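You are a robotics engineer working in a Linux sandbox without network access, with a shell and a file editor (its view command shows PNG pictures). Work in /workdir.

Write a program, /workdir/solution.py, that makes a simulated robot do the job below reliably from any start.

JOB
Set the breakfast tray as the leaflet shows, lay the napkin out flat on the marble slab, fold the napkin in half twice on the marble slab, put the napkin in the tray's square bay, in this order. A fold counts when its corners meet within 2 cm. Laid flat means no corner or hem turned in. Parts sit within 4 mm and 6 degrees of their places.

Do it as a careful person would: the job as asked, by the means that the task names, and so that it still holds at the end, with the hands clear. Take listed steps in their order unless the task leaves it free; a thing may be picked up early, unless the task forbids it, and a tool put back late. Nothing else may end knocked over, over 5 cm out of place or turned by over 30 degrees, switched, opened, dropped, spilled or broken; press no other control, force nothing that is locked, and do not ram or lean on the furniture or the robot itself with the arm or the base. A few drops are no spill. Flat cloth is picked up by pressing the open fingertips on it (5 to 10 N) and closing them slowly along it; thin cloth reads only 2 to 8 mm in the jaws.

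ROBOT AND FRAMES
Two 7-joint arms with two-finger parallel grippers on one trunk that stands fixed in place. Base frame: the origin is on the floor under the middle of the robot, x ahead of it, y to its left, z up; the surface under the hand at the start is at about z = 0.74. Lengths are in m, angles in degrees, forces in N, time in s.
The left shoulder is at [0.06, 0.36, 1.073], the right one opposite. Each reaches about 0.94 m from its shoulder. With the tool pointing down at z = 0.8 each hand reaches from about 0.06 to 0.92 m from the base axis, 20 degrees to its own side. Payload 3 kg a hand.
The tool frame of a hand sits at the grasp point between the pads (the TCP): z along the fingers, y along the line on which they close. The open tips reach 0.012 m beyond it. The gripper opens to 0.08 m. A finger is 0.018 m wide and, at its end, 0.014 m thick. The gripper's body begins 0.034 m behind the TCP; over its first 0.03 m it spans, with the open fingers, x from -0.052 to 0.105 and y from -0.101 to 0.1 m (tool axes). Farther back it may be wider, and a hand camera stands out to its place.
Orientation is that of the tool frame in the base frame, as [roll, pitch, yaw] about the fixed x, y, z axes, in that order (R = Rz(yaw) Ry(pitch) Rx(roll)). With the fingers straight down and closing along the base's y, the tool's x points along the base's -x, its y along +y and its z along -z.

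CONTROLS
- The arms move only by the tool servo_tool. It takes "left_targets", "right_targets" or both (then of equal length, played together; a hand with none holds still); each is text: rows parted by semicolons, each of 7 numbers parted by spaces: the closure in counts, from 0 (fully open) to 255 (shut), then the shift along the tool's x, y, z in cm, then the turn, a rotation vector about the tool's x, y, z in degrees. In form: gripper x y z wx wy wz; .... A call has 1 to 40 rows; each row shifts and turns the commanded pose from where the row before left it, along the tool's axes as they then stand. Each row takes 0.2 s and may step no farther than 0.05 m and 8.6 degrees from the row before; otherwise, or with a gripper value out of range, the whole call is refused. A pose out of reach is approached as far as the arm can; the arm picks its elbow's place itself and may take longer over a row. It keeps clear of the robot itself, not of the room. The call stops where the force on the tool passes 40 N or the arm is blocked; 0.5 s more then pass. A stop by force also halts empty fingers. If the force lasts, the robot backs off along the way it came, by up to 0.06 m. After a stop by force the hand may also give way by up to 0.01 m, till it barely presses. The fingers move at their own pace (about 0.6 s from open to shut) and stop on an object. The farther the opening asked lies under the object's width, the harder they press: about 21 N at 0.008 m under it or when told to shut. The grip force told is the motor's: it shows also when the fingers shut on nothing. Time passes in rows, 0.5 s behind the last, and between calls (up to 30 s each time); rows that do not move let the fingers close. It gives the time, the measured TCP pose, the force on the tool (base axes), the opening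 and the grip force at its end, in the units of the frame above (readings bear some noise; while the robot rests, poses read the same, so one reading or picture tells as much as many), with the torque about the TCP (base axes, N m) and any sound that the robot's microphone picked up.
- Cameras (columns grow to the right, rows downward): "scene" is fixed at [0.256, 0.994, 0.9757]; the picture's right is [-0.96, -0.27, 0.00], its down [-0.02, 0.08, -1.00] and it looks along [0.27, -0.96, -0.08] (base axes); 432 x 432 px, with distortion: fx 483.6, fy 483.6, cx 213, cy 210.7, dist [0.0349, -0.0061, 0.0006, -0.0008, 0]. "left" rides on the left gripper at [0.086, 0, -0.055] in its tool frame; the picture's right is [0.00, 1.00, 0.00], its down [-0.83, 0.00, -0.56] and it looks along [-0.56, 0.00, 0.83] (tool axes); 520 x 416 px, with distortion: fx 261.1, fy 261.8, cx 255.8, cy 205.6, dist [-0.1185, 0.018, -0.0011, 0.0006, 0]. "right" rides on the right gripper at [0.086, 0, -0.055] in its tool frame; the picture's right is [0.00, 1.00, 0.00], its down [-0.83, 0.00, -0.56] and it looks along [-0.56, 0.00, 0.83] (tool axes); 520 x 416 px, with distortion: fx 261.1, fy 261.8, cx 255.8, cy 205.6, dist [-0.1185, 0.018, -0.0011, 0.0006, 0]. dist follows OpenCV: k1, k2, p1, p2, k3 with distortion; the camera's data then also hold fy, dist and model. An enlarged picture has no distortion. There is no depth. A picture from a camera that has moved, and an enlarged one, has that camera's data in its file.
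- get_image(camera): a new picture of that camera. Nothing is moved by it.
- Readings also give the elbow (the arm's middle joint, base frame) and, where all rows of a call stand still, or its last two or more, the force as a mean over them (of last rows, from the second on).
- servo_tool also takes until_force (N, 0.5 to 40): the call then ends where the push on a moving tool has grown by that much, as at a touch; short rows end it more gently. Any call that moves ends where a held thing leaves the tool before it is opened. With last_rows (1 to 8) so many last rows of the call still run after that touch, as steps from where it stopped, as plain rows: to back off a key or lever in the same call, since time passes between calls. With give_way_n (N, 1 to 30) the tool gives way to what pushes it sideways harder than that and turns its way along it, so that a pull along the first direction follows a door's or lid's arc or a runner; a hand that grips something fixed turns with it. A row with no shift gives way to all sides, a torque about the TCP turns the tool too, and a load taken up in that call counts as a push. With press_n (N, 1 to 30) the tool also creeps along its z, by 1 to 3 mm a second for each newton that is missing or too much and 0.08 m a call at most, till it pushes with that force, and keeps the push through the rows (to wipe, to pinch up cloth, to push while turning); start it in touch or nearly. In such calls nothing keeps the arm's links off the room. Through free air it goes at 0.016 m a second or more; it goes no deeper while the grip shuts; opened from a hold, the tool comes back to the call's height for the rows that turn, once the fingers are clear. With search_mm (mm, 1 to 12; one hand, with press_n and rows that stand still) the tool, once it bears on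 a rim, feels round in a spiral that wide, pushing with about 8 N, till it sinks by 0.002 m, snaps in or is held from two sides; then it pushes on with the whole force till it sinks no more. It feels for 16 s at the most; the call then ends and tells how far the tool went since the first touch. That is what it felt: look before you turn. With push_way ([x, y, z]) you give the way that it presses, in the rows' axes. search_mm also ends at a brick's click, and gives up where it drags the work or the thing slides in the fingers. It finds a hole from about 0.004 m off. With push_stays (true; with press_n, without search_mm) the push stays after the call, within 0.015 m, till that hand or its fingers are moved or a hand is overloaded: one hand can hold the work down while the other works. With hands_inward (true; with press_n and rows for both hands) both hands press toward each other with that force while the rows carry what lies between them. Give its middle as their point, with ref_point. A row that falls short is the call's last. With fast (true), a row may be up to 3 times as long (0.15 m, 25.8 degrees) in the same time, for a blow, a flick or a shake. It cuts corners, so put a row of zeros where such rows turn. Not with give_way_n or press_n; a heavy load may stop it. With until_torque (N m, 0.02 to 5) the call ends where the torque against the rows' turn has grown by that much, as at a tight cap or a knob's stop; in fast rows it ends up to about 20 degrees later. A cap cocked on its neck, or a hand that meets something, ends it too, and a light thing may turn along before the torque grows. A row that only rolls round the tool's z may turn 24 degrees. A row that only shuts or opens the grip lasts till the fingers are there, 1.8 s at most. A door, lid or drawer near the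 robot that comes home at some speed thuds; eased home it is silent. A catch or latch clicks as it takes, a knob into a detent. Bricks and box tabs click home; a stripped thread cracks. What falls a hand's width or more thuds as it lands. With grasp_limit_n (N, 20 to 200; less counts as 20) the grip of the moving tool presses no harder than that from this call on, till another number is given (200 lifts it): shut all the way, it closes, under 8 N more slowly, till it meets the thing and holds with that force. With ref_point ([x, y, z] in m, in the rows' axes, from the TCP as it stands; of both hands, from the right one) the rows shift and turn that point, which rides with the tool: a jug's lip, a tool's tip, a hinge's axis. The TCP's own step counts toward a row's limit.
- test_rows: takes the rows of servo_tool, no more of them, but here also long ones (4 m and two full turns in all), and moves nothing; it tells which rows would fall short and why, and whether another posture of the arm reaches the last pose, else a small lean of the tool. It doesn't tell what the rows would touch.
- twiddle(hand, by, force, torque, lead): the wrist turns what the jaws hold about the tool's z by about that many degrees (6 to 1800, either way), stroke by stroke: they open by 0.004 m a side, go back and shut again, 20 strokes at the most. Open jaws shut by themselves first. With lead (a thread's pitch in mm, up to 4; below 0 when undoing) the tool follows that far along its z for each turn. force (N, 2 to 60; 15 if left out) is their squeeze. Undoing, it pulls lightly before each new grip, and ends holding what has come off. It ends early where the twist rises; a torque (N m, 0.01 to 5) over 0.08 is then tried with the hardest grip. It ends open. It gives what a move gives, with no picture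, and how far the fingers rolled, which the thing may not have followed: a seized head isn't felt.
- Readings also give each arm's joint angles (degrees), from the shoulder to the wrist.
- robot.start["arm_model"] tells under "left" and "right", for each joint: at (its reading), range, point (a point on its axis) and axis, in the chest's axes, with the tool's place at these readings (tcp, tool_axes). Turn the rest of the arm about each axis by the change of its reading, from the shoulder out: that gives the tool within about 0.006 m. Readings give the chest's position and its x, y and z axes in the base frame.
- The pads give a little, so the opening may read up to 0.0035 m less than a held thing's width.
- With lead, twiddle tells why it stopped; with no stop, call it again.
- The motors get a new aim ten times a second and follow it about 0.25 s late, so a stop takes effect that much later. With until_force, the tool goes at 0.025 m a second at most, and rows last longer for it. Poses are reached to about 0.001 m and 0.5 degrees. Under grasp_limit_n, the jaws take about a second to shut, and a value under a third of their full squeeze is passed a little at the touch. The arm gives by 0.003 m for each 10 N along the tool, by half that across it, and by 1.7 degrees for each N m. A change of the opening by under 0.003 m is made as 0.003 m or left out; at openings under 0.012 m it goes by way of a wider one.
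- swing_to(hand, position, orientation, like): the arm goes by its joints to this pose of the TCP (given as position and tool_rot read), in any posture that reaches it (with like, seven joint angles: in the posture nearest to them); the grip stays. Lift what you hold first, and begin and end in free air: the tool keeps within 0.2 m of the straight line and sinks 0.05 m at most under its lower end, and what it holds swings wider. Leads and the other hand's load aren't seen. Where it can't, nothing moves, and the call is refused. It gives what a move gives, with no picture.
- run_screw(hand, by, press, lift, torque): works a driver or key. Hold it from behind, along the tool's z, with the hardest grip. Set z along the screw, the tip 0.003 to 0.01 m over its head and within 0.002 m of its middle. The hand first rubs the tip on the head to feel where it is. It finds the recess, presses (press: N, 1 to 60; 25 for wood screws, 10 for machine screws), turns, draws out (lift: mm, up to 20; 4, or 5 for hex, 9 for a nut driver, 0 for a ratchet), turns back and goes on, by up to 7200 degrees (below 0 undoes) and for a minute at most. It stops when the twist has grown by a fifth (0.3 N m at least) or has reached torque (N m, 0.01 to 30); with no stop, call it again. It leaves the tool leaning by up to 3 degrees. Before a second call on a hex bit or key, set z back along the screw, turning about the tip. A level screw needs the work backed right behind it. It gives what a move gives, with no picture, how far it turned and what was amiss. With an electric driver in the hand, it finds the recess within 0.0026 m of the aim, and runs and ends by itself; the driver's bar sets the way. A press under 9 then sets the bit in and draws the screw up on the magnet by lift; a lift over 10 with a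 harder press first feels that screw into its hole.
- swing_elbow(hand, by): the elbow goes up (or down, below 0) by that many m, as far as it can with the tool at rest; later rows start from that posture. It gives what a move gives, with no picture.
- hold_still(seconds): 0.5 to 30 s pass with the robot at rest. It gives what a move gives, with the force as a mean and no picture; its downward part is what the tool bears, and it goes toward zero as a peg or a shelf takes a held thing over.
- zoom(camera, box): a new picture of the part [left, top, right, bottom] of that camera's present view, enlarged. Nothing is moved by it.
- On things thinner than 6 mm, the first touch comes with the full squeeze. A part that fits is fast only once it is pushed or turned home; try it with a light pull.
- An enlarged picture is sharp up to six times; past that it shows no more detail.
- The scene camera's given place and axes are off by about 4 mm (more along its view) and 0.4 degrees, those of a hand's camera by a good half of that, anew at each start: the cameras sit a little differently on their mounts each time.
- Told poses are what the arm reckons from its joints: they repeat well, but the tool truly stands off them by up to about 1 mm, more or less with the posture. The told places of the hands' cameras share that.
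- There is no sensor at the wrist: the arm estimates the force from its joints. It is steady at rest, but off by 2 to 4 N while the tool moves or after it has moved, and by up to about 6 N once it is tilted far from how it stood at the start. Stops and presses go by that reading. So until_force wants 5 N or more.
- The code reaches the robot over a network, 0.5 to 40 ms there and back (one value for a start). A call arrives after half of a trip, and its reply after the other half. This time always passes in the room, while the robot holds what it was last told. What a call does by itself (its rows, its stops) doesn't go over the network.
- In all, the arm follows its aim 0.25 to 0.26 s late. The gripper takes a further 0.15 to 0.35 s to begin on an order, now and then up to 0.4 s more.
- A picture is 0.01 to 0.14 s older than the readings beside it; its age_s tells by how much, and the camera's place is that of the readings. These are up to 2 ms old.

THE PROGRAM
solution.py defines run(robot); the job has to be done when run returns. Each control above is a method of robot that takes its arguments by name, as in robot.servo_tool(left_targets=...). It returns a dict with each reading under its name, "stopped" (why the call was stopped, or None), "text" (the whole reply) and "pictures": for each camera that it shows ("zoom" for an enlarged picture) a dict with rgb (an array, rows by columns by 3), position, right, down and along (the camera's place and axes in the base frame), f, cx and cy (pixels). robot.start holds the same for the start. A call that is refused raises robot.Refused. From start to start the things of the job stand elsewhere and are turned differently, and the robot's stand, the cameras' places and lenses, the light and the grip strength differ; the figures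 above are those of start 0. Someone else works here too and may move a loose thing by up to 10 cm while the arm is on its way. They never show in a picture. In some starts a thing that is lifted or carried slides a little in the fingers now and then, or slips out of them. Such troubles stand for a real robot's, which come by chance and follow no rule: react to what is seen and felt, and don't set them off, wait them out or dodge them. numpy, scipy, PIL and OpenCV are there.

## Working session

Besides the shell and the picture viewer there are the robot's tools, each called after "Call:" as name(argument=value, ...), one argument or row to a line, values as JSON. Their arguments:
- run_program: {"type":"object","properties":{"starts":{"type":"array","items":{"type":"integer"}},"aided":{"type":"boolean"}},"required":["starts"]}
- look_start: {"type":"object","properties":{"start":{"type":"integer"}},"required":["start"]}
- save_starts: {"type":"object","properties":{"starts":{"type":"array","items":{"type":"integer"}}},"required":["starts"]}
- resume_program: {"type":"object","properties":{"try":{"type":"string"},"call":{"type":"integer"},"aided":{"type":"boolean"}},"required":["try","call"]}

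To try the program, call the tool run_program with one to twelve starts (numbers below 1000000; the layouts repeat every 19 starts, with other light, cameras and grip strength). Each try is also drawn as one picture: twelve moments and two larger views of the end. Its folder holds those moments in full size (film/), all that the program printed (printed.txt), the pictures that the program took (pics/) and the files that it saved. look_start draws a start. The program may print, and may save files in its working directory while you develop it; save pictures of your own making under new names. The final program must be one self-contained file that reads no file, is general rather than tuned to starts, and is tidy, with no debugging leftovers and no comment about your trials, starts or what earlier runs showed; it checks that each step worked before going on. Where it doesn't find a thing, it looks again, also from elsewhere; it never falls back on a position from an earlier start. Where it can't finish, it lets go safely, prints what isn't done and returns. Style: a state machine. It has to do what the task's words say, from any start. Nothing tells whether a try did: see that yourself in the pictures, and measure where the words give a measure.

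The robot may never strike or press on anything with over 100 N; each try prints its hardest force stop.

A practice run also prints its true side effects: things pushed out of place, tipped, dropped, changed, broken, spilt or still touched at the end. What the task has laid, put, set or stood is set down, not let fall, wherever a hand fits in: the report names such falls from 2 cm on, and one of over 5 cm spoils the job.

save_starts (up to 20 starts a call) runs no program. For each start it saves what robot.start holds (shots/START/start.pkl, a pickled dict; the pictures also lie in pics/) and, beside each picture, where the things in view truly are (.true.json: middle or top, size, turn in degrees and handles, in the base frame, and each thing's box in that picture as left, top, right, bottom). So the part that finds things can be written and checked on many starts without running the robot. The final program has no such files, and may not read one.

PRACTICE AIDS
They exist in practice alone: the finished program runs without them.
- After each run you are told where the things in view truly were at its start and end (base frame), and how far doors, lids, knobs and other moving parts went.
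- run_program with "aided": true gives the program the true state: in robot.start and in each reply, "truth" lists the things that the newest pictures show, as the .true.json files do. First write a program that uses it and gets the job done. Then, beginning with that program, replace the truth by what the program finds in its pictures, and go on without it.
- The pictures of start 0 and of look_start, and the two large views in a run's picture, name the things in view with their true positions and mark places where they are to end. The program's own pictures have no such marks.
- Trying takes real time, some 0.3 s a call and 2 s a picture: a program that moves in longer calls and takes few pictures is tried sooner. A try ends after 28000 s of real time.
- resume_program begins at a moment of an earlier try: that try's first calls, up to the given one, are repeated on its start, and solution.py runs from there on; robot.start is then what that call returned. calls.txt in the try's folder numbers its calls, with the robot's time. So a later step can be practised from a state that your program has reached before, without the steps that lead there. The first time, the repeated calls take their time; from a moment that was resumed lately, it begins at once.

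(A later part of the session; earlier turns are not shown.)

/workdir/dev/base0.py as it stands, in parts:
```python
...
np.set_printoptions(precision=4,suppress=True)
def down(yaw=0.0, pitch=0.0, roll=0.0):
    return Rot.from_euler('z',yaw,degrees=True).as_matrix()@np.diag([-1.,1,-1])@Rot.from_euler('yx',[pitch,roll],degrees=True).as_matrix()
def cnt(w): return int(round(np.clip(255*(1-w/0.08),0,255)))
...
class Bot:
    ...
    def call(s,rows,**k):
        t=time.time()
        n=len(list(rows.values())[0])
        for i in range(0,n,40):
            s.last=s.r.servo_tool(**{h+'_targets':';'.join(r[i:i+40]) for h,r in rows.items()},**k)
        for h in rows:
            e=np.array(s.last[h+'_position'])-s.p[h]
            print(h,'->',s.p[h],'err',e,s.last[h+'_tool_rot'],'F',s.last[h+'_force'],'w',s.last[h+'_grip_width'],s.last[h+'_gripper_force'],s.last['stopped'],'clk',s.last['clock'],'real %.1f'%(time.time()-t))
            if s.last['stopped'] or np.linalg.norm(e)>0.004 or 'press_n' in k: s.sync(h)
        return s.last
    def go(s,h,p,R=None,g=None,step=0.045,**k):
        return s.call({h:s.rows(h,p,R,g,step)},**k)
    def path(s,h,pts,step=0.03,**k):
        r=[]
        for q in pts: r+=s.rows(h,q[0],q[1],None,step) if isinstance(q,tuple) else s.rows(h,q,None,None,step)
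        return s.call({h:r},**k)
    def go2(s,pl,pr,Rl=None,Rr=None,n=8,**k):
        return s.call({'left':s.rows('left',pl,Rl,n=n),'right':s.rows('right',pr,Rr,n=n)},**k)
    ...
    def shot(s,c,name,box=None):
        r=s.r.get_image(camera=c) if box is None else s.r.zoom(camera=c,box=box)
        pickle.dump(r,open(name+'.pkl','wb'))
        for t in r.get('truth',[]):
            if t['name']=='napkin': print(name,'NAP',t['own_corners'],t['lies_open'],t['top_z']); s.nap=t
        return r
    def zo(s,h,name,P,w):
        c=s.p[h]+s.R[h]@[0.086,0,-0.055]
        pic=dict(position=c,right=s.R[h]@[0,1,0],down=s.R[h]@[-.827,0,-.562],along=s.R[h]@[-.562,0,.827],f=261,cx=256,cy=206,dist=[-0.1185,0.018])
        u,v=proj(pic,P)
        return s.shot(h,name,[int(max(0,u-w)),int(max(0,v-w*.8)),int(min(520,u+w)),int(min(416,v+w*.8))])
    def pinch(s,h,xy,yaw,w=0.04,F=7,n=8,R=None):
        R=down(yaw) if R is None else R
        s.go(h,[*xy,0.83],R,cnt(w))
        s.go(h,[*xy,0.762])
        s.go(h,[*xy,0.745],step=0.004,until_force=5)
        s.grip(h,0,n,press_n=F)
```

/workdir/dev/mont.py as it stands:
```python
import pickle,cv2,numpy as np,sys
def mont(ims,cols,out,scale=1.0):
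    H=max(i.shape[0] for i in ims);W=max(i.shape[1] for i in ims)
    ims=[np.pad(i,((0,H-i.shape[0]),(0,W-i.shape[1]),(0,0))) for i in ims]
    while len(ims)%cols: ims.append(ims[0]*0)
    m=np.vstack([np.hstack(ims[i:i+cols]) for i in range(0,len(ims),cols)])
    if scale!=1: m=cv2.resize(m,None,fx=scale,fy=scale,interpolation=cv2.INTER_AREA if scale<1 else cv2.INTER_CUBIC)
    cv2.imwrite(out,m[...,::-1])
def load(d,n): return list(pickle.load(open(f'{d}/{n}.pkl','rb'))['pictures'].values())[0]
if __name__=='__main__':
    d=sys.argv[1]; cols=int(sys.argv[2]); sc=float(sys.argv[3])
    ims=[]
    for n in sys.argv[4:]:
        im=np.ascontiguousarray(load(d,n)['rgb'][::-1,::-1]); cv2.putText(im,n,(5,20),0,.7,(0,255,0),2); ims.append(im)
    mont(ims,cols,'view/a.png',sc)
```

Call:
run_program(
  starts=[1,3,4,7,8,9],
  aided=true,
)

```text
start 1: the program ran to its end; ended at 35 s after 18 calls; force stops 0; side effects: none; picture: runs/005_start1/film.png
truly, at the start (base frame, m): blue coffee beaker middle [0.672, 0.2, 0.773], turned -5.0 degrees; small honey pot middle [0.672, 0.307, 0.766], turned 75.0 degrees; yellow egg cup middle [0.588, 0.185, 0.763], turned -89.0 degrees; boiled egg middle [0.45, 0.362, 0.767], turned 161.0 degrees; salt shaker middle [0.512, 0.217, 0.769], turned 134.0 degrees; pepper shaker middle [0.744, 0.307, 0.769], turned 138.0 degrees; green butter pot middle [0.451, 0.226, 0.754], turned -135.0 degrees; napkin middle [0.537, -0.094, 0.753], its own corners [[0.565, -0.07, 0.74], [0.629, -0.139, 0.75], [0.541, -0.24, 0.741], [0.404, -0.033, 0.742]], 35% lying open; marble slab top [0.595, -0.06, 0.74], turned 90.0 degrees; tray's square bay top [0.521, -0.406, 0.747], turned -90.0 degrees; breakfast tray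 middle [0.588, -0.406, 0.756], turned -90.0 degrees; wooden egg rest middle [0.56, 0.32, 0.749], turned -90.0 degrees; cork stopper middle [0.615, -0.603, 0.765], turned -90.0 degrees; level float middle [0.54, -0.605, 0.785], turned -90.0 degrees; breakfast leaflet middle [0.821, -0.058, 0.873], turned -88.0 degrees; clear sight tube middle [0.685, -0.605, 0.774], turned -90.0 degrees
truly, at the end (base frame, m): blue coffee beaker middle [0.672, 0.2, 0.773], turned -5.0 degrees; small honey pot middle [0.672, 0.307, 0.766], turned 75.0 degrees; yellow egg cup middle [0.588, 0.185, 0.763], turned -89.0 degrees; boiled egg middle [0.45, 0.362, 0.767], turned 161.0 degrees; salt shaker middle [0.512, 0.217, 0.769], turned 134.0 degrees; pepper shaker middle [0.744, 0.307, 0.769], turned 138.0 degrees; green butter pot middle [0.451, 0.226, 0.754], turned -135.0 degrees; napkin middle [0.536, -0.093, 0.753], its own corners [[0.565, -0.07, 0.74], [0.629, -0.139, 0.75], [0.541, -0.24, 0.741], [0.399, -0.028, 0.744]], 35% lying open; marble slab top [0.595, -0.06, 0.74], turned 90.0 degrees; tray's square bay top [0.523, -0.416, 0.747], turned -89.0 degrees; fat ball middle [0.455, 0.45, 0.781], turned -90.0 degrees; fat ball middle [0.455, 0.53, 0.781], turned -90.0 degrees; breakfast leaflet middle [0.821, -0.058, 0.873], turned -88.0 degrees; fat ball middle [0.455, 0.61, 0.781], turned -90.0 degrees; red feeder roof middle [0.625, 0.5, 0.78], turned 0.0 degrees; wooden egg rest middle [0.56, 0.32, 0.749], turned -90.0 degrees
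.0005 -0.0001] [-179.8, 0.0, 180.0] F [1.8, 0.3, 0.8] w 0.0799 0.0 None clk 1.9 real 1.5
right -> [ 0.645 -0.06   1.05 ] err [ 0.0001 -0.0003  0.    ] [179.8, -33.9, 179.9] F [1.8, -0.6, 0.9] w 0.0799 0.0 None clk 4.0 real 1.5
a0 NAP [[0.565, -0.07, 0.74], [0.629, -0.139, 0.75], [0.541, -0.24, 0.741], [0.404, -0.033, 0.742]] 0.35 0.788
right -> [ 0.4267 -0.0434  0.9   ] err [ 0.0013 -0.0003  0.0005] [179.9, -0.1, 155.5] F [0.6, -1.2, 1.7] w 0.0799 0.1 None clk 6.8 real 1.9
right -> [ 0.4267 -0.0434  0.83  ] err [ 0.0008 -0.001  -0.0001] [179.9, -0.1, 155.5] F [0.6, -1.8, 0.5] w 0.04 0.1 None clk 8.2 real 1.1
right -> [ 0.4267 -0.0434  0.762 ] err [-0.      0.     -0.0002] [179.9, -0.1, 155.5] F [1.3, -2.1, 1.3] w 0.04 0.1 None clk 9.9 real 1.3
right -> [ 0.4267 -0.0434  0.745 ] err [0.0006 0.0006 0.0085] [179.9, -0.1, 155.5] F [1.3, -1.8, 1.5] w 0.04 0.0 stopped in row 5 (right hand): the force on the tool changed by as much as was asked; the commanded pose now lies on the row's line, as far along as the tool got clk 11.3 real 3.0
right -> [ 0.4273 -0.0428  0.7535] err [ 0.0001 -0.0007 -0.0002] [-180.0, 0.2, 155.3] F [0.3, -2.9, 5.7] w 0.0 18.6 None clk 14.0 real 8.0
right -> [ 0.4267 -0.0434  0.8   ] err [-0.0004 -0.0005 -0.0022] [-179.9, 0.2, 155.3] F [1.5, -0.7, -0.4] w 0.0 18.9 None clk 15.1 real 2.4
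right -> [0.545 0.06  1.2  ] err [ 0.0009 -0.0013 -0.0019] [-179.7, -0.3, 180.0] F [-0.7, -1.4, -1.0] w 0.0 19.2 None clk 17.8 real 1.9
left -> [0.545 0.36  1.   ] err [-0.0002  0.0001  0.    ] [179.9, 55.9, 89.8] F [-0.2, -1.7, 0.8] w 0.0799 0.0 None clk 21.7 real 2.6
a1 NAP [[0.565, -0.07, 0.74], [0.629, -0.139, 0.75], [0.541, -0.24, 0.741], [0.399, -0.028, 0.744]] 0.35 0.788
left -> [0.45 0.45 1.05] err [-0.0002 -0.0003 -0.0004] [-180.0, -0.2, 179.9] F [2.5, 0.1, 0.8] w 0.0799 0.1 None clk 25.6 real 2.3
right -> [ 0.545 -0.27   0.77 ] err [-0.0005  0.     -0.0024] [179.9, -0.2, -180.0] F [2.5, -2.3, 1.6] w 0.0 18.8 None clk 30.3 real 2.7
right -> [ 0.545 -0.27   0.77 ] err [-0.0006  0.0004 -0.0023] [179.9, -0.2, -180.0] F [1.4, 1.3, 0.5] w 0.0396 0.0 None clk 31.4 real 1.2
right -> [ 0.545 -0.27   0.87 ] err [-0.0002 -0.0004 -0.0028] [179.9, -0.2, -180.0] F [1.2, -1.5, -1.5] w 0.04 0.0 None clk 32.5 real 1.0
right -> [ 0.645 -0.06   1.05 ] err [-0.0001 -0.0004 -0.0013] [179.9, -34.0, -180.0] F [2.0, -2.7, 2.1] w 0.04 0.2 None clk 34.6 real 1.3
a2 NAP [[0.565, -0.07, 0.74], [0.629, -0.139, 0.75], [0.541, -0.24, 0.741], [0.399, -0.028, 0.744]] 0.35 0.788

start 3: the program ran to its end; ended at 32 s after 18 calls; force stops 0; side effects: none; picture: runs/005_start3/film.png
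truly, at the start (base frame, m): blue coffee beaker middle [0.788, 0.339, 0.773], turned 45.0 degrees; small honey pot middle [0.689, 0.232, 0.766], turned 94.0 degrees; yellow egg cup middle [0.587, 0.296, 0.763], turned -83.0 degrees; boiled egg middle [0.428, 0.276, 0.767], turned 45.0 degrees; salt shaker middle [0.414, 0.415, 0.769], turned 1.0 degrees; pepper shaker middle [0.497, 0.419, 0.769], turned -18.0 degrees; green butter pot middle [0.529, 0.227, 0.754], turned 25.0 degrees; napkin middle [0.565, 0.051, 0.757], its own corners [[0.599, 0.079, 0.74], [0.652, 0.034, 0.771], [0.554, -0.026, 0.741], [0.473, 0.147, 0.742]], 33% lying open; marble slab top [0.595, -0.01, 0.74], turned 90.0 degrees; tray's square bay top [0.521, -0.356, 0.747], turned -90.0 degrees; breakfast tray middle [0.588, -0.356, 0.756], turned -90.0 degrees; wooden egg rest middle [0.56, 0.37, 0.749], turned -90.0 degrees; fat ball middle [0.455, 0.5, 0.781], turned -90.0 degrees; breakfast leaflet middle [0.854, -0.005, 0.873], turned -91.0 degrees; red feeder roof middle [0.625, 0.55, 0.78], turned 0.0 degrees; fat ball middle [0.455, 0.58, 0.781], turned -90.0 degrees
truly, at the end (base frame, m): blue coffee beaker middle [0.788, 0.339, 0.773], turned 45.0 degrees; small honey pot middle [0.689, 0.232, 0.766], turned 94.0 degrees; yellow egg cup middle [0.587, 0.296, 0.763], turned -83.0 degrees; boiled egg middle [0.428, 0.276, 0.767], turned 45.0 degrees; salt shaker middle [0.414, 0.415, 0.769], turned 1.0 degrees; pepper shaker middle [0.497, 0.419, 0.769], turned -18.0 degrees; green butter pot middle [0.529, 0.227, 0.754], turned 25.0 degrees; napkin middle [0.576, -0.042, 0.751], its own corners [[0.548, -0.025, 0.749], [0.631, 0.065, 0.744], [0.487, 0.04, 0.741], [0.528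, -0.247, 0.745]], 34% lying open; marble slab top [0.595, -0.01, 0.74], turned 90.0 degrees; tray's square bay top [0.522, -0.365, 0.747], turned -89.0 degrees; fat ball middle [0.455, 0.5, 0.781], turned -90.0 degrees; fat ball middle [0.455, 0.58, 0.781], turned -90.0 degrees; breakfast leaflet middle [0.854, -0.005, 0.873], turned -91.0 degrees; wooden egg rest middle [0.56, 0.37, 0.749], turned -90.0 degrees; red feeder roof middle [0.625, 0.55, 0.78], turned 0.0 degrees; fat ball middle [0.455, 0.66, 0.781], turned -90.0 degrees
001] [-179.9, 0.1, 180.0] F [-0.7, 0.3, -0.2] w 0.0799 0.1 None clk 1.3 real 1.1
right -> [ 0.645 -0.01   1.05 ] err [-0.0037 -0.0113 -0.0013] [-180.0, -32.3, 180.0] F [-1.8, 0.1, -2.1] w 0.0799 0.1 None clk 3.6 real 1.2
a0 NAP [[0.599, 0.079, 0.74], [0.652, 0.034, 0.771], [0.554, -0.026, 0.741], [0.473, 0.147, 0.742]] 0.33 0.798
right -> [0.4903 0.129  0.9   ] err [-0.0001 -0.0001 -0.0001] [179.8, 0.0, 133.7] F [-0.8, -0.8, -0.2] w 0.0799 0.1 None clk 6.2 real 1.5
right -> [0.4903 0.129  0.83  ] err [ 0.     -0.0008  0.    ] [-180.0, 0.0, 133.7] F [-0.6, -0.8, -0.5] w 0.04 0.1 None clk 7.6 real 0.9
right -> [0.4903 0.129  0.762 ] err [ 0.0006 -0.0002 -0.0001] [179.9, 0.0, 133.7] F [-1.5, 0.0, -0.1] w 0.04 0.1 None clk 8.5 real 0.7
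right -> [0.4903 0.129  0.745 ] err [0.0011 0.0001 0.009 ] [-180.0, 0.0, 133.7] F [-2.1, -1.2, 0.2] w 0.04 0.0 stopped in row 4 (right hand): the force on the tool changed by as much as was asked; the commanded pose now lies on the row's line, as far along as the tool got clk 9.9 real 2.1
right -> [0.4914 0.1291 0.754 ] err [ 0.0001  0.     -0.0001] [179.6, 0.0, 133.7] F [-2.2, -0.6, 6.6] w 0.0089 20.7 None clk 11.8 real 5.0
right -> [0.4903 0.129  0.8   ] err [-0.0002 -0.0005 -0.0041] [179.8, 0.0, 133.7] F [-1.9, -0.5, -1.0] w 0.0019 30.7 None clk 13.4 real 4.7
right -> [0.545 0.11  1.2  ] err [ 0.0007  0.0014 -0.0002] [-179.7, -0.2, -179.8] F [-1.6, -0.6, -1.6] w 0.0019 31.3 None clk 16.2 real 9.2
left -> [0.545 0.41  1.   ] err [-0.0001 -0.0005 -0.0001] [179.6, 56.1, 89.6] F [-1.2, 0.7, -1.9] w 0.0799 0.0 None clk 19.4 real 6.9
a1 NAP [[0.554, 0.102, 0.912], [0.619, 0.105, 0.77], [0.501, 0.161, 0.896], [0.524, 0.12, 1.194]] 0.14 1.199
left -> [0.45 0.45 1.05] err [-0.0009  0.0006  0.0001] [180.0, 0.2, -179.7] F [-0.7, -0.6, -1.9] w 0.0799 0.0 None clk 22.5 real 5.9
right -> [ 0.545 -0.22   0.77 ] err [-0.0001  0.0005  0.0005] [-179.7, -0.1, -179.8] F [-0.7, -0.4, 0.2] w 0.0019 31.0 None clk 27.2 real 15.0
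right -> [ 0.545 -0.22   0.77 ] err [-0.0003  0.0016  0.0007] [-179.7, -0.1, -179.8] F [-0.9, 2.8, -1.1] w 0.0394 0.1 None clk 28.4 real 2.3
right -> [ 0.545 -0.22   0.87 ] err [0.0009 0.0006 0.0008] [-179.7, -0.1, -179.9] F [-0.6, -1.2, -0.5] w 0.04 0.0 None clk 29.5 real 1.6
right -> [ 0.645 -0.01   1.05 ] err [-0.005  -0.0085 -0.0086] [-179.7, -32.6, -179.9] F [-0.4, 1.1, -2.4] w 0.04 0.0 None clk 31.9 real 1.8
a2 NAP [[0.548, -0.025, 0.749], [0.631, 0.065, 0.744], [0.487, 0.04, 0.741], [0.528, -0.247, 0.745]] 0.34 0.774

start 4: the program ran to its end; ended at 31 s after 18 calls; force stops 0; side effects: none; picture: runs/005_start4/film.png
truly, at the start (base frame, m): blue coffee beaker middle [0.742, 0.414, 0.773], turned -73.0 degrees; small honey pot middle [0.644, 0.435, 0.766], turned 94.0 degrees; yellow egg cup middle [0.421, 0.345, 0.763], turned 30.0 degrees; boiled egg middle [0.739, 0.501, 0.767], turned 53.0 degrees; salt shaker middle [0.387, 0.495, 0.769], turned -3.0 degrees; pepper shaker middle [0.602, 0.37, 0.769], turned 33.0 degrees; green butter pot middle [0.365, 0.44, 0.754], turned 70.0 degrees; napkin middle [0.522, 0.062, 0.757], its own corners [[0.542, 0.096, 0.741], [0.621, 0.05, 0.767], [0.554, -0.043, 0.741], [0.385, 0.116, 0.741]], 37% lying open; tray's square bay top [0.471, -0.256, 0.747], turned -90.0 degrees; wooden egg rest middle [0.51, 0.47, 0.749], turned -90.0 degrees; fat ball middle [0.405, 0.6, 0.781], turned -90.0 degrees; breakfast tray middle [0.538, -0.256, 0.756], turned -90.0 degrees
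truly, at the end (base frame, m): blue coffee beaker middle [0.742, 0.414, 0.773], turned -73.0 degrees; small honey pot middle [0.644, 0.435, 0.766], turned 94.0 degrees; yellow egg cup middle [0.421, 0.345, 0.763], turned 30.0 degrees; boiled egg middle [0.739, 0.501, 0.767], turned 53.0 degrees; salt shaker middle [0.387, 0.495, 0.769], turned -3.0 degrees; pepper shaker middle [0.602, 0.37, 0.769], turned 33.0 degrees; green butter pot middle [0.365, 0.44, 0.754], turned 70.0 degrees; napkin middle [0.531, 0.037, 0.75], its own corners [[0.503, 0.151, 0.753], [0.545, 0.139, 0.742], [0.463, 0.134, 0.751], [0.479, -0.139, 0.751]], 32% lying open; marble slab top [0.545, 0.09, 0.74], turned 90.0 degrees; tray's square bay top [0.472, -0.265, 0.747], turned -89.0 degrees; breakfast leaflet middle [0.787, 0.093, 0.873], turned -92.0 degrees; wooden egg rest middle [0.51, 0.47, 0.749], turned -90.0 degrees; fat ball middle [0.405, 0.6, 0.781], turned -90.0 degrees; fat ball middle [0.405, 0.68, 0.781], turned -90.0 degrees; red feeder roof middle [0.575, 0.65, 0.78], turned 0.0 degrees; fat ball middle [0.405, 0.76, 0.781], turned -90.0 degrees
   0.0004 0.0004] [-179.8, 0.0, 179.9] F [-1.3, 0.7, 0.3] w 0.0799 0.1 None clk 0.9 real 0.8
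right -> [0.595 0.09  1.05 ] err [-0.0115 -0.0087  0.002 ] [179.9, -31.9, -179.9] F [-0.4, -2.5, -0.2] w 0.0799 0.1 None clk 3.1 real 1.7
a0 NAP [[0.542, 0.096, 0.741], [0.621, 0.05, 0.767], [0.554, -0.043, 0.741], [0.385, 0.116, 0.741]] 0.37 0.793
right -> [0.4083 0.1068 0.9   ] err [-0.0001 -0.0012  0.0006] [-180.0, 0.1, 158.2] F [-1.3, 0.9, 0.5] w 0.0799 0.1 None clk 5.3 real 1.5
right -> [0.4083 0.1068 0.83  ] err [-0.0007 -0.0011  0.0005] [180.0, 0.0, 158.4] F [-1.7, 1.7, 0.0] w 0.04 0.0 None clk 6.7 real 1.3
right -> [0.4083 0.1068 0.762 ] err [-0.0006 -0.0007  0.0006] [180.0, 0.0, 158.4] F [0.4, 0.3, 1.4] w 0.04 0.1 None clk 7.7 real 0.7
right -> [0.4083 0.1068 0.745 ] err [-0.0002 -0.0004  0.0088] [180.0, 0.0, 158.4] F [-0.5, 0.5, 1.2] w 0.04 0.0 stopped in row 5 (right hand): the force on the tool changed by as much as was asked; the commanded pose now lies on the row's line, as far along as the tool got clk 9.1 real 2.1
right -> [0.4081 0.1064 0.7538] err [-0.0003  0.0005 -0.0002] [179.9, 0.1, 158.3] F [-1.2, 1.4, 6.2] w 0.0019 23.4 None clk 11.0 real 4.7
right -> [0.4083 0.1068 0.8   ] err [ 0.0002 -0.0003 -0.0039] [-179.8, 0.0, 158.3] F [0.7, 0.6, -0.6] w 0.0019 22.9 None clk 12.1 real 3.4
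right -> [0.495 0.21  1.2  ] err [ 0.0021 -0.0007 -0.0034] [-179.9, -0.6, -179.9] F [-0.4, 1.7, -1.1] w 0.0019 23.2 None clk 14.9 real 9.0
left -> [0.495 0.51  1.   ] err [ 0.0005 -0.0006 -0.0002] [179.7, 56.0, 89.5] F [-2.1, -1.6, 0.4] w 0.0799 0.1 None clk 18.1 real 7.2
a1 NAP [[0.493, 0.248, 0.918], [0.557, 0.163, 0.788], [0.503, 0.237, 0.918], [0.488, 0.211, 1.195]] 0.16 1.195
left -> [0.45 0.45 1.05] err [ 0.0003  0.0003 -0.0005] [179.8, 0.1, -180.0] F [0.4, -0.9, 0.4] w 0.0799 0.0 None clk 21.4 real 9.6
right -> [ 0.495 -0.12   0.77 ] err [ 0.0024  0.0009 -0.0003] [-179.8, -0.1, -179.9] F [-0.5, 0.4, 0.2] w 0.0019 23.2 None clk 26.1 real 17.9
right -> [ 0.495 -0.12   0.77 ] err [ 0.0013  0.0006 -0.0001] [-179.9, -0.1, -179.9] F [-1.0, 2.1, -0.3] w 0.0394 0.0 None clk 27.4 real 3.9
right -> [ 0.495 -0.12   0.87 ] err [ 0.0011 -0.0001  0.    ] [-179.8, 0.0, -179.9] F [-0.7, 0.9, 0.3] w 0.0397 0.1 None clk 28.6 real 1.4
right -> [0.595 0.09  1.05 ] err [-0.0042 -0.011  -0.0089] [179.9, -31.6, -179.7] F [-0.8, 0.0, 0.4] w 0.0397 0.0 None clk 30.9 real 2.0
a2 NAP [[0.503, 0.151, 0.753], [0.545, 0.139, 0.742], [0.463, 0.134, 0.751], [0.479, -0.139, 0.751]] 0.32 0.778

start 7: the program ran to its end; ended at 33 s after 18 calls; force stops 0; side effects: none; picture: runs/005_start7/film.png
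truly, at the start (base frame, m): blue coffee beaker middle [0.793, 0.245, 0.773], turned 3.0 degrees; small honey pot middle [0.454, 0.31, 0.766], turned 166.0 degrees; yellow egg cup middle [0.704, 0.205, 0.763], turned 140.0 degrees; boiled egg middle [0.671, 0.292, 0.767], turned -22.0 degrees; salt shaker middle [0.493, 0.371, 0.769], turned 16.0 degrees; pepper shaker middle [0.427, 0.217, 0.769], turned 45.0 degrees; green butter pot middle [0.591, 0.216, 0.754], turned 87.0 degrees; napkin middle [0.581, -0.077, 0.755], its own corners [[0.612, -0.044, 0.741], [0.671, -0.105, 0.741], [0.61, -0.187, 0.744], [0.451, 0.006, 0.741]], 36% lying open; marble slab top [0.595, -0.06, 0.74], turned 90.0 degrees; tray's square bay top [0.521, -0.406, 0.747], turned -90.0 degrees; wooden egg rest middle [0.56, 0.32, 0.749], turned -90.0 degrees; breakfast tray middle [0.588, -0.406, 0.756], turned -90.0 degrees; fat ball middle [0.455, 0.45, 0.781], turned -90.0 degrees; red feeder roof middle [0.625, 0.5, 0.78], turned 0.0 degrees; fat ball middle [0.455, 0.53, 0.781], turned -90.0 degrees; cork stopper middle [0.615, -0.603, 0.765], turned -90.0 degrees
truly, at the end (base frame, m): blue coffee beaker middle [0.793, 0.245, 0.773], turned 3.0 degrees; small honey pot middle [0.454, 0.31, 0.766], turned 166.0 degrees; yellow egg cup middle [0.704, 0.205, 0.763], turned 140.0 degrees; boiled egg middle [0.671, 0.292, 0.767], turned -22.0 degrees; salt shaker middle [0.493, 0.371, 0.769], turned 16.0 degrees; pepper shaker middle [0.427, 0.217, 0.769], turned 45.0 degrees; green butter pot middle [0.591, 0.216, 0.754], turned 87.0 degrees; napkin middle [0.568, -0.082, 0.752], its own corners [[0.53, -0.064, 0.747], [0.619, 0.042, 0.741], [0.484, -0.016, 0.741], [0.535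, -0.29, 0.753]], 39% lying open; marble slab top [0.595, -0.06, 0.74], turned 90.0 degrees; tray's square bay top [0.522, -0.415, 0.747], turned -89.0 degrees; fat ball middle [0.455, 0.45, 0.781], turned -90.0 degrees; fat ball middle [0.455, 0.53, 0.781], turned -90.0 degrees; fat ball middle [0.455, 0.61, 0.781], turned -90.0 degrees; breakfast leaflet middle [0.887, -0.06, 0.873], turned -90.0 degrees; red feeder roof middle [0.625, 0.5, 0.78], turned 0.0 degrees; wooden egg rest middle [0.56, 0.32, 0.749], turned -90.0 degrees
9.8, 0.2, -180.0] F [-1.0, -0.7, 0.5] w 0.0799 0.2 None clk 1.5 real 1.6
right -> [ 0.645 -0.06   1.05 ] err [ 0.0002 -0.0007  0.    ] [-179.9, -34.0, -180.0] F [2.3, -0.7, 1.2] w 0.0799 0.0 None clk 4.2 real 1.9
a0 NAP [[0.612, -0.044, 0.741], [0.671, -0.105, 0.741], [0.61, -0.187, 0.744], [0.451, 0.006, 0.741]] 0.36 0.793
right -> [ 0.4721 -0.0075  0.9   ] err [ 0.001  -0.0008 -0.0003] [179.9, 0.0, 147.5] F [-0.9, -0.1, -0.4] w 0.0799 0.0 None clk 6.9 real 2.0
right -> [ 0.4721 -0.0075  0.83  ] err [ 0.     -0.0007 -0.0001] [179.9, 0.0, 147.5] F [0.5, -0.3, 0.4] w 0.04 0.1 None clk 9.0 real 1.3
right -> [ 0.4721 -0.0075  0.762 ] err [ 0.0002 -0.0003  0.0002] [179.9, -0.1, 147.5] F [0.3, -0.5, 1.1] w 0.04 0.1 None clk 9.9 real 0.6
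right -> [ 0.4721 -0.0075  0.745 ] err [ 0.0004 -0.0001  0.0085] [179.9, 0.0, 147.5] F [1.9, 1.2, 2.7] w 0.04 0.1 stopped in row 5 (right hand): the force on the tool changed by as much as was asked; the commanded pose now lies on the row's line, as far along as the tool got clk 11.4 real 2.3
right -> [ 0.4725 -0.0076  0.7535] err [-0.0002 -0.0003 -0.0001] [180.0, 0.1, 147.4] F [2.2, -0.5, 5.6] w 0.0019 33.5 None clk 14.3 real 6.7
right -> [ 0.4721 -0.0075  0.8   ] err [-0.0002 -0.0003 -0.0014] [180.0, 0.1, 147.5] F [1.2, -0.9, 0.9] w 0.0019 33.4 None clk 15.4 real 3.3
right -> [0.545 0.06  1.2  ] err [ 0.0014  0.0001 -0.0012] [-179.9, -0.1, 179.8] F [1.1, 0.1, 0.3] w 0.0016 33.4 None clk 18.1 real 8.5
left -> [0.545 0.36  1.   ] err [-0.0001 -0.0003  0.001 ] [179.8, 56.0, 89.7] F [-2.2, 0.2, 0.4] w 0.0799 0.0 None clk 21.2 real 7.4
a1 NAP [[0.547, 0.038, 0.896], [0.616, 0.07, 0.763], [0.491, 0.085, 0.898], [0.522, 0.068, 1.193]] 0.14 1.193
left -> [0.45 0.45 1.05] err [-0.0009  0.0007 -0.0002] [-179.8, 0.1, -179.8] F [-0.8, -0.9, 1.8] w 0.0799 0.0 None clk 24.3 real 8.1
right -> [ 0.545 -0.27   0.77 ] err [ 0.      0.0005 -0.0005] [180.0, 0.0, -179.9] F [0.5, -0.1, 1.4] w 0.0016 33.7 None clk 29.0 real 14.6
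right -> [ 0.545 -0.27   0.77 ] err [-0.0002  0.0011 -0.0006] [180.0, -0.1, -179.8] F [1.2, 2.8, 1.7] w 0.0394 0.1 None clk 30.1 real 2.8
right -> [ 0.545 -0.27   0.87 ] err [-0.0004 -0.0006 -0.0011] [-179.9, 0.0, -179.9] F [1.9, -0.3, -0.2] w 0.0397 0.1 None clk 31.2 real 1.3
right -> [ 0.645 -0.06   1.05 ] err [ 0.001   0.0003 -0.0014] [180.0, -34.1, -180.0] F [3.3, -1.5, 1.1] w 0.0397 0.1 None clk 33.5 real 1.3
a2 NAP [[0.53, -0.064, 0.747], [0.619, 0.042, 0.741], [0.484, -0.016, 0.741], [0.535, -0.29, 0.753]] 0.39 0.787

start 8: the program ran to its end; ended at 31 s after 18 calls; force stops 0; side effects: none; picture: runs/005_start8/film.png
truly, at the start (base frame, m): blue coffee beaker middle [0.757, 0.23, 0.773], turned 67.0 degrees; small honey pot middle [0.475, 0.257, 0.766], turned -92.0 degrees; yellow egg cup middle [0.727, 0.346, 0.763], turned -162.0 degrees; boiled egg middle [0.647, 0.236, 0.767], turned 109.0 degrees; salt shaker middle [0.576, 0.249, 0.769], turned 47.0 degrees; pepper shaker middle [0.534, 0.413, 0.769], turned -35.0 degrees; green butter pot middle [0.467, 0.365, 0.754], turned -56.0 degrees; napkin middle [0.64, -0.015, 0.755], its own corners [[0.679, 0.011, 0.741], [0.732, -0.07, 0.762], [0.636, -0.119, 0.741], [0.548, 0.088, 0.741]], 36% lying open; marble slab top [0.645, -0.01, 0.74], turned 90.0 degrees; tray's square bay top [0.571, -0.356, 0.747], turned -90.0 degrees; wooden egg rest middle [0.61, 0.37, 0.749], turned -90.0 degrees; fat ball middle [0.505, 0.5, 0.781], turned -90.0 degrees; breakfast tray middle [0.638, -0.356, 0.756], turned -90.0 degrees; red feeder roof middle [0.675, 0.55, 0.78], turned 0.0 degrees; fat ball middle [0.505, 0.58, 0.781], turned -90.0 degrees; breakfast leaflet middle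 [0.93, 0.024, 0.873], turned -89.0 degrees
truly, at the end (base frame, m): blue coffee beaker middle [0.757, 0.23, 0.773], turned 67.0 degrees; small honey pot middle [0.475, 0.257, 0.766], turned -92.0 degrees; yellow egg cup middle [0.727, 0.346, 0.763], turned -162.0 degrees; boiled egg middle [0.647, 0.236, 0.767], turned 109.0 degrees; salt shaker middle [0.576, 0.249, 0.769], turned 47.0 degrees; green butter pot middle [0.467, 0.365, 0.754], turned -56.0 degrees; napkin middle [0.639, -0.043, 0.749], its own corners [[0.553, 0.002, 0.741], [0.664, 0.082, 0.743], [0.607, 0.052, 0.741], [0.576, -0.233, 0.75]], 38% lying open; marble slab top [0.645, -0.01, 0.74], turned 90.0 degrees; tray's square bay top [0.572, -0.366, 0.747], turned -89.0 degrees; fat ball middle [0.505, 0.5, 0.781], turned -90.0 degrees; fat ball middle [0.505, 0.58, 0.781], turned -90.0 degrees; breakfast leaflet middle [0.93, 0.024, 0.873], turned -89.0 degrees; fat ball middle [0.505, 0.66, 0.781], turned -90.0 degrees; wooden egg rest middle [0.61, 0.37, 0.749], turned -90.0 degrees; red feeder roof middle [0.675, 0.55, 0.78], turned 0.0 degrees; breakfast tray middle [0.639, -0.364, 0.756], turned -89.0 degrees
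001] [-179.8, 0.2, 180.0] F [0.1, 2.1, 1.2] w 0.0802 0.1 None clk 1.4 real 0.9
right -> [ 0.695 -0.01   1.05 ] err [-0.0166 -0.0412  0.002 ] [-180.0, -25.3, 179.9] F [1.1, 1.6, -0.9] w 0.0802 0.1 None clk 3.1 real 1.0
a0 NAP [[0.679, 0.011, 0.741], [0.732, -0.07, 0.762], [0.636, -0.119, 0.741], [0.548, 0.088, 0.741]] 0.36 0.791
right -> [0.5647 0.0694 0.9   ] err [-0.0003 -0.0014  0.0007] [179.8, 0.0, 131.5] F [-0.9, 0.1, -0.3] w 0.0802 0.0 None clk 5.3 real 1.3
right -> [0.5647 0.0694 0.83  ] err [-0.0012 -0.0001  0.0002] [-179.9, -0.1, 131.6] F [-1.6, 0.4, -1.1] w 0.0399 0.0 None clk 6.7 real 1.0
right -> [0.5647 0.0694 0.762 ] err [-0.0011  0.0001  0.0013] [180.0, -0.1, 131.6] F [-0.5, -1.7, -2.3] w 0.0399 0.1 None clk 7.7 real 0.5
right -> [0.5647 0.0694 0.745 ] err [-0.0012 -0.0002  0.0088] [-179.9, -0.1, 131.6] F [-1.6, 1.3, 0.8] w 0.0399 0.1 stopped in row 4 (right hand): the force on the tool changed by as much as was asked; the commanded pose now lies on the row's line, as far along as the tool got clk 9.1 real 2.1
right -> [0.5635 0.0692 0.7538] err [ 0.0008  0.0006 -0.0002] [-179.9, -0.1, 131.6] F [-1.6, 0.0, 6.7] w 0.0019 30.9 None clk 11.4 real 5.2
right -> [0.5647 0.0694 0.8   ] err [-0.0012 -0.0004 -0.0039] [-179.8, -0.2, 131.7] F [-2.6, -0.4, -1.9] w 0.0019 31.1 None clk 12.5 real 3.9
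right -> [0.595 0.11  1.2  ] err [ 0.0001 -0.0005  0.0008] [179.9, 0.1, -179.9] F [-1.9, 0.7, -1.1] w 0.0019 30.9 None clk 15.2 real 9.4
left -> [0.595 0.41  1.   ] err [0.0002 0.0001 0.0004] [-180.0, 56.1, 89.7] F [-0.3, 2.1, 1.2] w 0.0802 0.1 None clk 18.5 real 7.6
a1 NAP [[0.582, 0.106, 0.925], [0.659, 0.087, 0.78], [0.616, 0.146, 0.891], [0.574, 0.118, 1.188]] 0.14 1.197
left -> [0.45 0.45 1.05] err [0.0002 0.0008 0.0006] [179.8, 0.4, -179.7] F [-0.7, 0.5, -0.2] w 0.0802 0.0 None clk 21.6 real 6.8
right -> [ 0.595 -0.22   0.77 ] err [ 0.0012  0.0008 -0.0011] [180.0, 0.1, -180.0] F [-0.8, -0.4, 1.3] w 0.0019 30.5 None clk 26.3 real 16.8
right -> [ 0.595 -0.22   0.77 ] err [ 0.0003  0.0009 -0.0007] [179.9, 0.1, -179.9] F [-1.3, 3.4, -0.3] w 0.0395 0.1 None clk 27.5 real 2.8
right -> [ 0.595 -0.22   0.87 ] err [ 0.0009  0.0001 -0.0003] [180.0, 0.1, -180.0] F [-1.7, 0.0, -2.1] w 0.0399 0.0 None clk 28.7 real 1.2
right -> [ 0.695 -0.01   1.05 ] err [-0.0179 -0.0373 -0.0325] [-179.8, -27.7, 179.9] F [0.3, -0.2, -0.4] w 0.0399 0.0 None clk 31.0 real 1.5
a2 NAP [[0.553, 0.002, 0.741], [0.664, 0.082, 0.743], [0.607, 0.052, 0.741], [0.576, -0.233, 0.75]] 0.38 0.773

start 9: the program ran to its end; ended at 32 s after 18 calls; force stops 0; side effects: none; picture: runs/005_start9/film.png
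truly, at the start (base frame, m): blue coffee beaker middle [0.734, 0.238, 0.773], turned 49.0 degrees; small honey pot middle [0.582, 0.312, 0.766], turned -177.0 degrees; yellow egg cup middle [0.604, 0.179, 0.763], turned 91.0 degrees; boiled egg middle [0.411, 0.304, 0.767], turned 22.0 degrees; salt shaker middle [0.406, 0.202, 0.769], turned -168.0 degrees; pepper shaker middle [0.337, 0.308, 0.769], turned 6.0 degrees; green butter pot middle [0.339, 0.187, 0.754], turned -107.0 degrees; napkin middle [0.444, -0.107, 0.754], its own corners [[0.47, -0.067, 0.741], [0.533, -0.132, 0.742], [0.438, -0.238, 0.741], [0.295, -0.041, 0.741]], 40% lying open; marble slab top [0.495, -0.06, 0.74], turned 90.0 degrees; tray's square bay top [0.421, -0.406, 0.747], turned -90.0 degrees; breakfast tray middle [0.488, -0.406, 0.756], turned -90.0 degrees; breakfast leaflet middle [0.764, -0.063, 0.873], turned -86.0 degrees; wooden egg rest middle [0.46, 0.32, 0.749], turned -90.0 degrees; red feeder roof middle [0.525, 0.5, 0.78], turned 0.0 degrees
truly, at the end (base frame, m): blue coffee beaker middle [0.734, 0.238, 0.773], turned 49.0 degrees; small honey pot middle [0.582, 0.312, 0.766], turned -177.0 degrees; yellow egg cup middle [0.604, 0.179, 0.763], turned 91.0 degrees; boiled egg middle [0.411, 0.304, 0.767], turned 22.0 degrees; salt shaker middle [0.406, 0.202, 0.769], turned -168.0 degrees; pepper shaker middle [0.337, 0.308, 0.769], turned 6.0 degrees; green butter pot middle [0.339, 0.187, 0.754], turned -107.0 degrees; napkin middle [0.441, -0.106, 0.754], its own corners [[0.47, -0.067, 0.741], [0.533, -0.132, 0.742], [0.429, -0.239, 0.741], [0.293, -0.035, 0.748]], 40% lying open; marble slab top [0.495, -0.06, 0.74], turned 90.0 degrees; tray's square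 bay top [0.422, -0.416, 0.747], turned -89.0 degrees; fat ball middle [0.355, 0.45, 0.781], turned -90.0 degrees; red feeder roof middle [0.525, 0.5, 0.78], turned 0.0 degrees; fat ball middle [0.355, 0.53, 0.781], turned -90.0 degrees; breakfast leaflet middle [0.764, -0.063, 0.873], turned -86.0 degrees; fat ball middle [0.355, 0.61, 0.781], turned -90.0 degrees; wooden egg rest middle [0.46, 0.32, 0.749], turned -90.0 degrees
[-0.0006  0.0004  0.    ] [-179.8, 0.1, 180.0] F [0.6, 0.8, -0.2] w 0.08 0.0 None clk 1.7 real 1.4
right -> [ 0.545 -0.06   1.05 ] err [-0.0005 -0.0012  0.0008] [-179.9, -33.9, 179.9] F [0.3, 1.1, 2.5] w 0.08 0.1 None clk 4.0 real 1.3
a0 NAP [[0.47, -0.067, 0.741], [0.533, -0.132, 0.742], [0.438, -0.238, 0.741], [0.295, -0.041, 0.741]] 0.4 0.794
right -> [ 0.3179 -0.0511  0.9   ] err [-0.0001 -0.0008  0.0004] [179.8, 0.2, 155.8] F [0.6, 0.8, 1.1] w 0.08 0.2 None clk 5.9 real 1.1
right -> [ 0.3179 -0.0511  0.83  ] err [ 0.0001 -0.0002  0.0004] [179.8, 0.2, 155.9] F [-1.3, -0.9, 1.2] w 0.04 0.0 None clk 8.1 real 1.7
right -> [ 0.3179 -0.0511  0.762 ] err [ 0.0002 -0.0007  0.    ] [-179.9, 0.1, 156.4] F [-0.5, -0.2, 2.3] w 0.04 0.0 None clk 9.0 real 0.5
right -> [ 0.3179 -0.0511  0.745 ] err [0.     0.0002 0.0087] [180.0, 0.2, 156.4] F [-0.1, -0.6, 1.5] w 0.04 0.1 stopped in row 4 (right hand): the force on the tool changed by as much as was asked; the commanded pose now lies on the row's line, as far along as the tool got clk 10.3 real 2.4
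right -> [ 0.3179 -0.0509  0.7537] err [ 0.0005 -0.0004 -0.0003] [-179.9, 0.3, 156.0] F [-1.9, 1.0, 8.2] w 0.0 25.4 None clk 12.8 real 6.2
right -> [ 0.3179 -0.0511  0.8   ] err [ 0.     -0.0006 -0.0015] [-179.9, 0.3, 155.9] F [0.5, -1.0, 0.1] w 0.0 25.6 None clk 13.9 real 2.2
right -> [0.445 0.06  1.2  ] err [ 0.0015 -0.002  -0.0009] [179.8, 0.0, -179.9] F [-0.1, 1.2, 1.2] w 0.0 25.9 None clk 16.8 real 2.1
left -> [0.445 0.36  1.   ] err [ 0.0002 -0.0005 -0.0006] [179.8, 56.0, 89.9] F [1.5, 1.1, -0.2] w 0.08 0.0 None clk 20.0 real 2.4
a1 NAP [[0.47, -0.067, 0.741], [0.533, -0.132, 0.742], [0.429, -0.239, 0.741], [0.293, -0.035, 0.748]] 0.4 0.794
left -> [0.45 0.45 1.05] err [-0.0003  0.0002 -0.0002] [-180.0, 0.2, -179.8] F [0.6, 0.2, 0.9] w 0.08 0.0 None clk 23.1 real 2.5
right -> [ 0.445 -0.27   0.77 ] err [ 0.      0.0001 -0.0013] [179.7, -0.2, -179.9] F [-1.0, 0.6, 0.4] w 0.0 25.3 None clk 27.8 real 2.8
right -> [ 0.445 -0.27   0.77 ] err [-0.0001  0.0003 -0.0013] [179.8, -0.2, -179.9] F [-0.7, 3.6, 1.9] w 0.0396 0.0 None clk 29.1 real 2.0
right -> [ 0.445 -0.27   0.87 ] err [ 0.0005 -0.0005 -0.0021] [179.7, -0.1, -179.9] F [0.4, 1.6, 0.7] w 0.04 0.0 None clk 30.2 real 1.5
right -> [ 0.545 -0.06   1.05 ] err [ 0.0009 -0.0008 -0.0022] [179.8, -34.2, -179.7] F [0.0, 0.8, 2.0] w 0.04 0.2 None clk 32.3 real 1.7
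a2 NAP [[0.47, -0.067, 0.741], [0.533, -0.132, 0.742], [0.429, -0.239, 0.741], [0.293, -0.035, 0.748]] 0.4 0.794
```

```bash
cd /workdir; python3 -c "
import sys; sys.path.insert(0,'dev')
from mont import *
ims=[load(f'runs/005_start{s}',n)['rgb'][::-1,::-1] for n in ['a0','a1','a2'] for s in [3,4,7,8]]
mont(ims,4,'view/a.png',0.9)"
```

```text
(no output)
```

View /workdir/view/a.png

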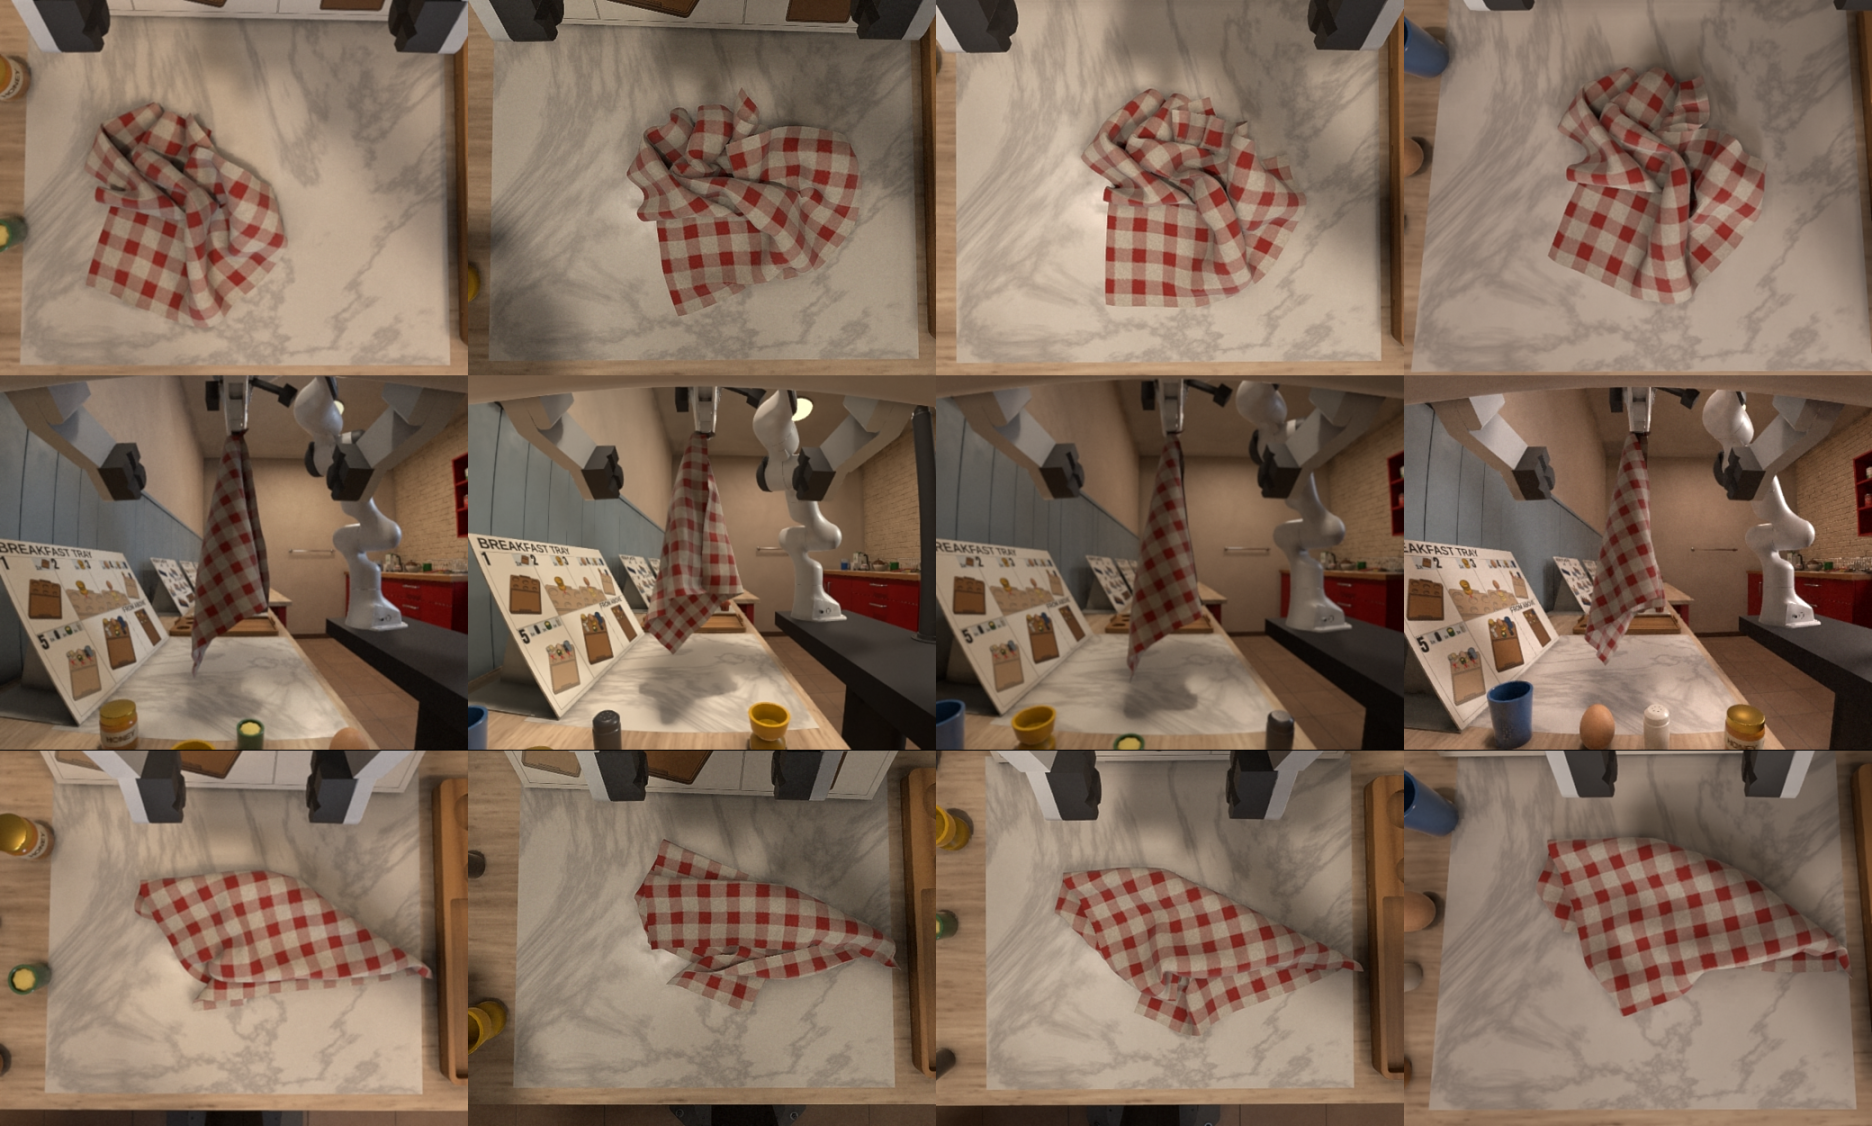

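```bash
cd /workdir; python3 - <<'E'
s=open('dev/base0.py').read()
s=s.replace("def down(","_log=open('log.txt','a')\ndef print(*a):\n    _log.write(' '.join(map(str,a))+'\\n'); _log.flush()\ndef down(",1)
s=s.replace("s.last['stopped'],'clk',s.last['clock'],'real %.1f'%(time.time()-t))","(s.last['stopped'] or '')[:60],'t',s.last['clock'])")
s=s.replace("err',e,s.last[h+'_tool_rot'],'F'","err',np.round(e*1000,1),'F'")
s+='''
    def top(s,h,name,S,w=170):
        s.go(h,[S[0]+0.03,S[1],1.05],down(0,28),0)
        return s.zo(h,name,[S[0]-0.04,S[1],0.74],w)
'''
open('dev/base0.py','w').write(s)
E
cat dev/base0.py > solution.py; cat >> solution.py <<'E'
def run(robot):
    b=Bot(robot); S=np.array([0.645,-0.01])
    c=np.array([0.553,0.002]); d=np.array([.95,-.3]); q=c+0.033*d
    b.go('left',[*q,0.95],down(-17))
    b.pinch('left',q,-17,n=3)
    b.go('left',[*q,0.78],step=0.02)
    b.go2([0.52,0.10,1.12],[0.52,-0.12,1.12],n=14)
    b.go2([0.52,0.11,1.12],[0.52,-0.13,1.12],down(45),down(-45),n=9)
    b.shot('left','a0'); b.shot('scene','s0')
    b.go2([0.52,0.15,1.12],[0.52,-0.17,1.12],n=8,until_force=5)
    b.shot('left','a1')
    hw=(b.p['left'][1]-b.p['right'][1])/2-0.004
    def two(x,z,n): b.go2([x,S[1]+hw,z],[x,S[1]-hw,z],n=n)
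    two(S[0]-0.26,1.10,5); two(S[0]-0.26,0.98,4); two(S[0]-0.05,0.80,10); two(S[0]+0.10,0.762,8)
    b.shot('left','a2')
    b.g={'left':cnt(.03),'right':cnt(.03)}
    two(S[0]+0.10,0.762,3); two(S[0]+0.10,0.85,4)
    b.go2([0.5,0.35,1.0],[0.5,-0.35,1.0],down(),down(),n=9)
    b.top('left','a3',S)
E
```

```text
(no output)
```

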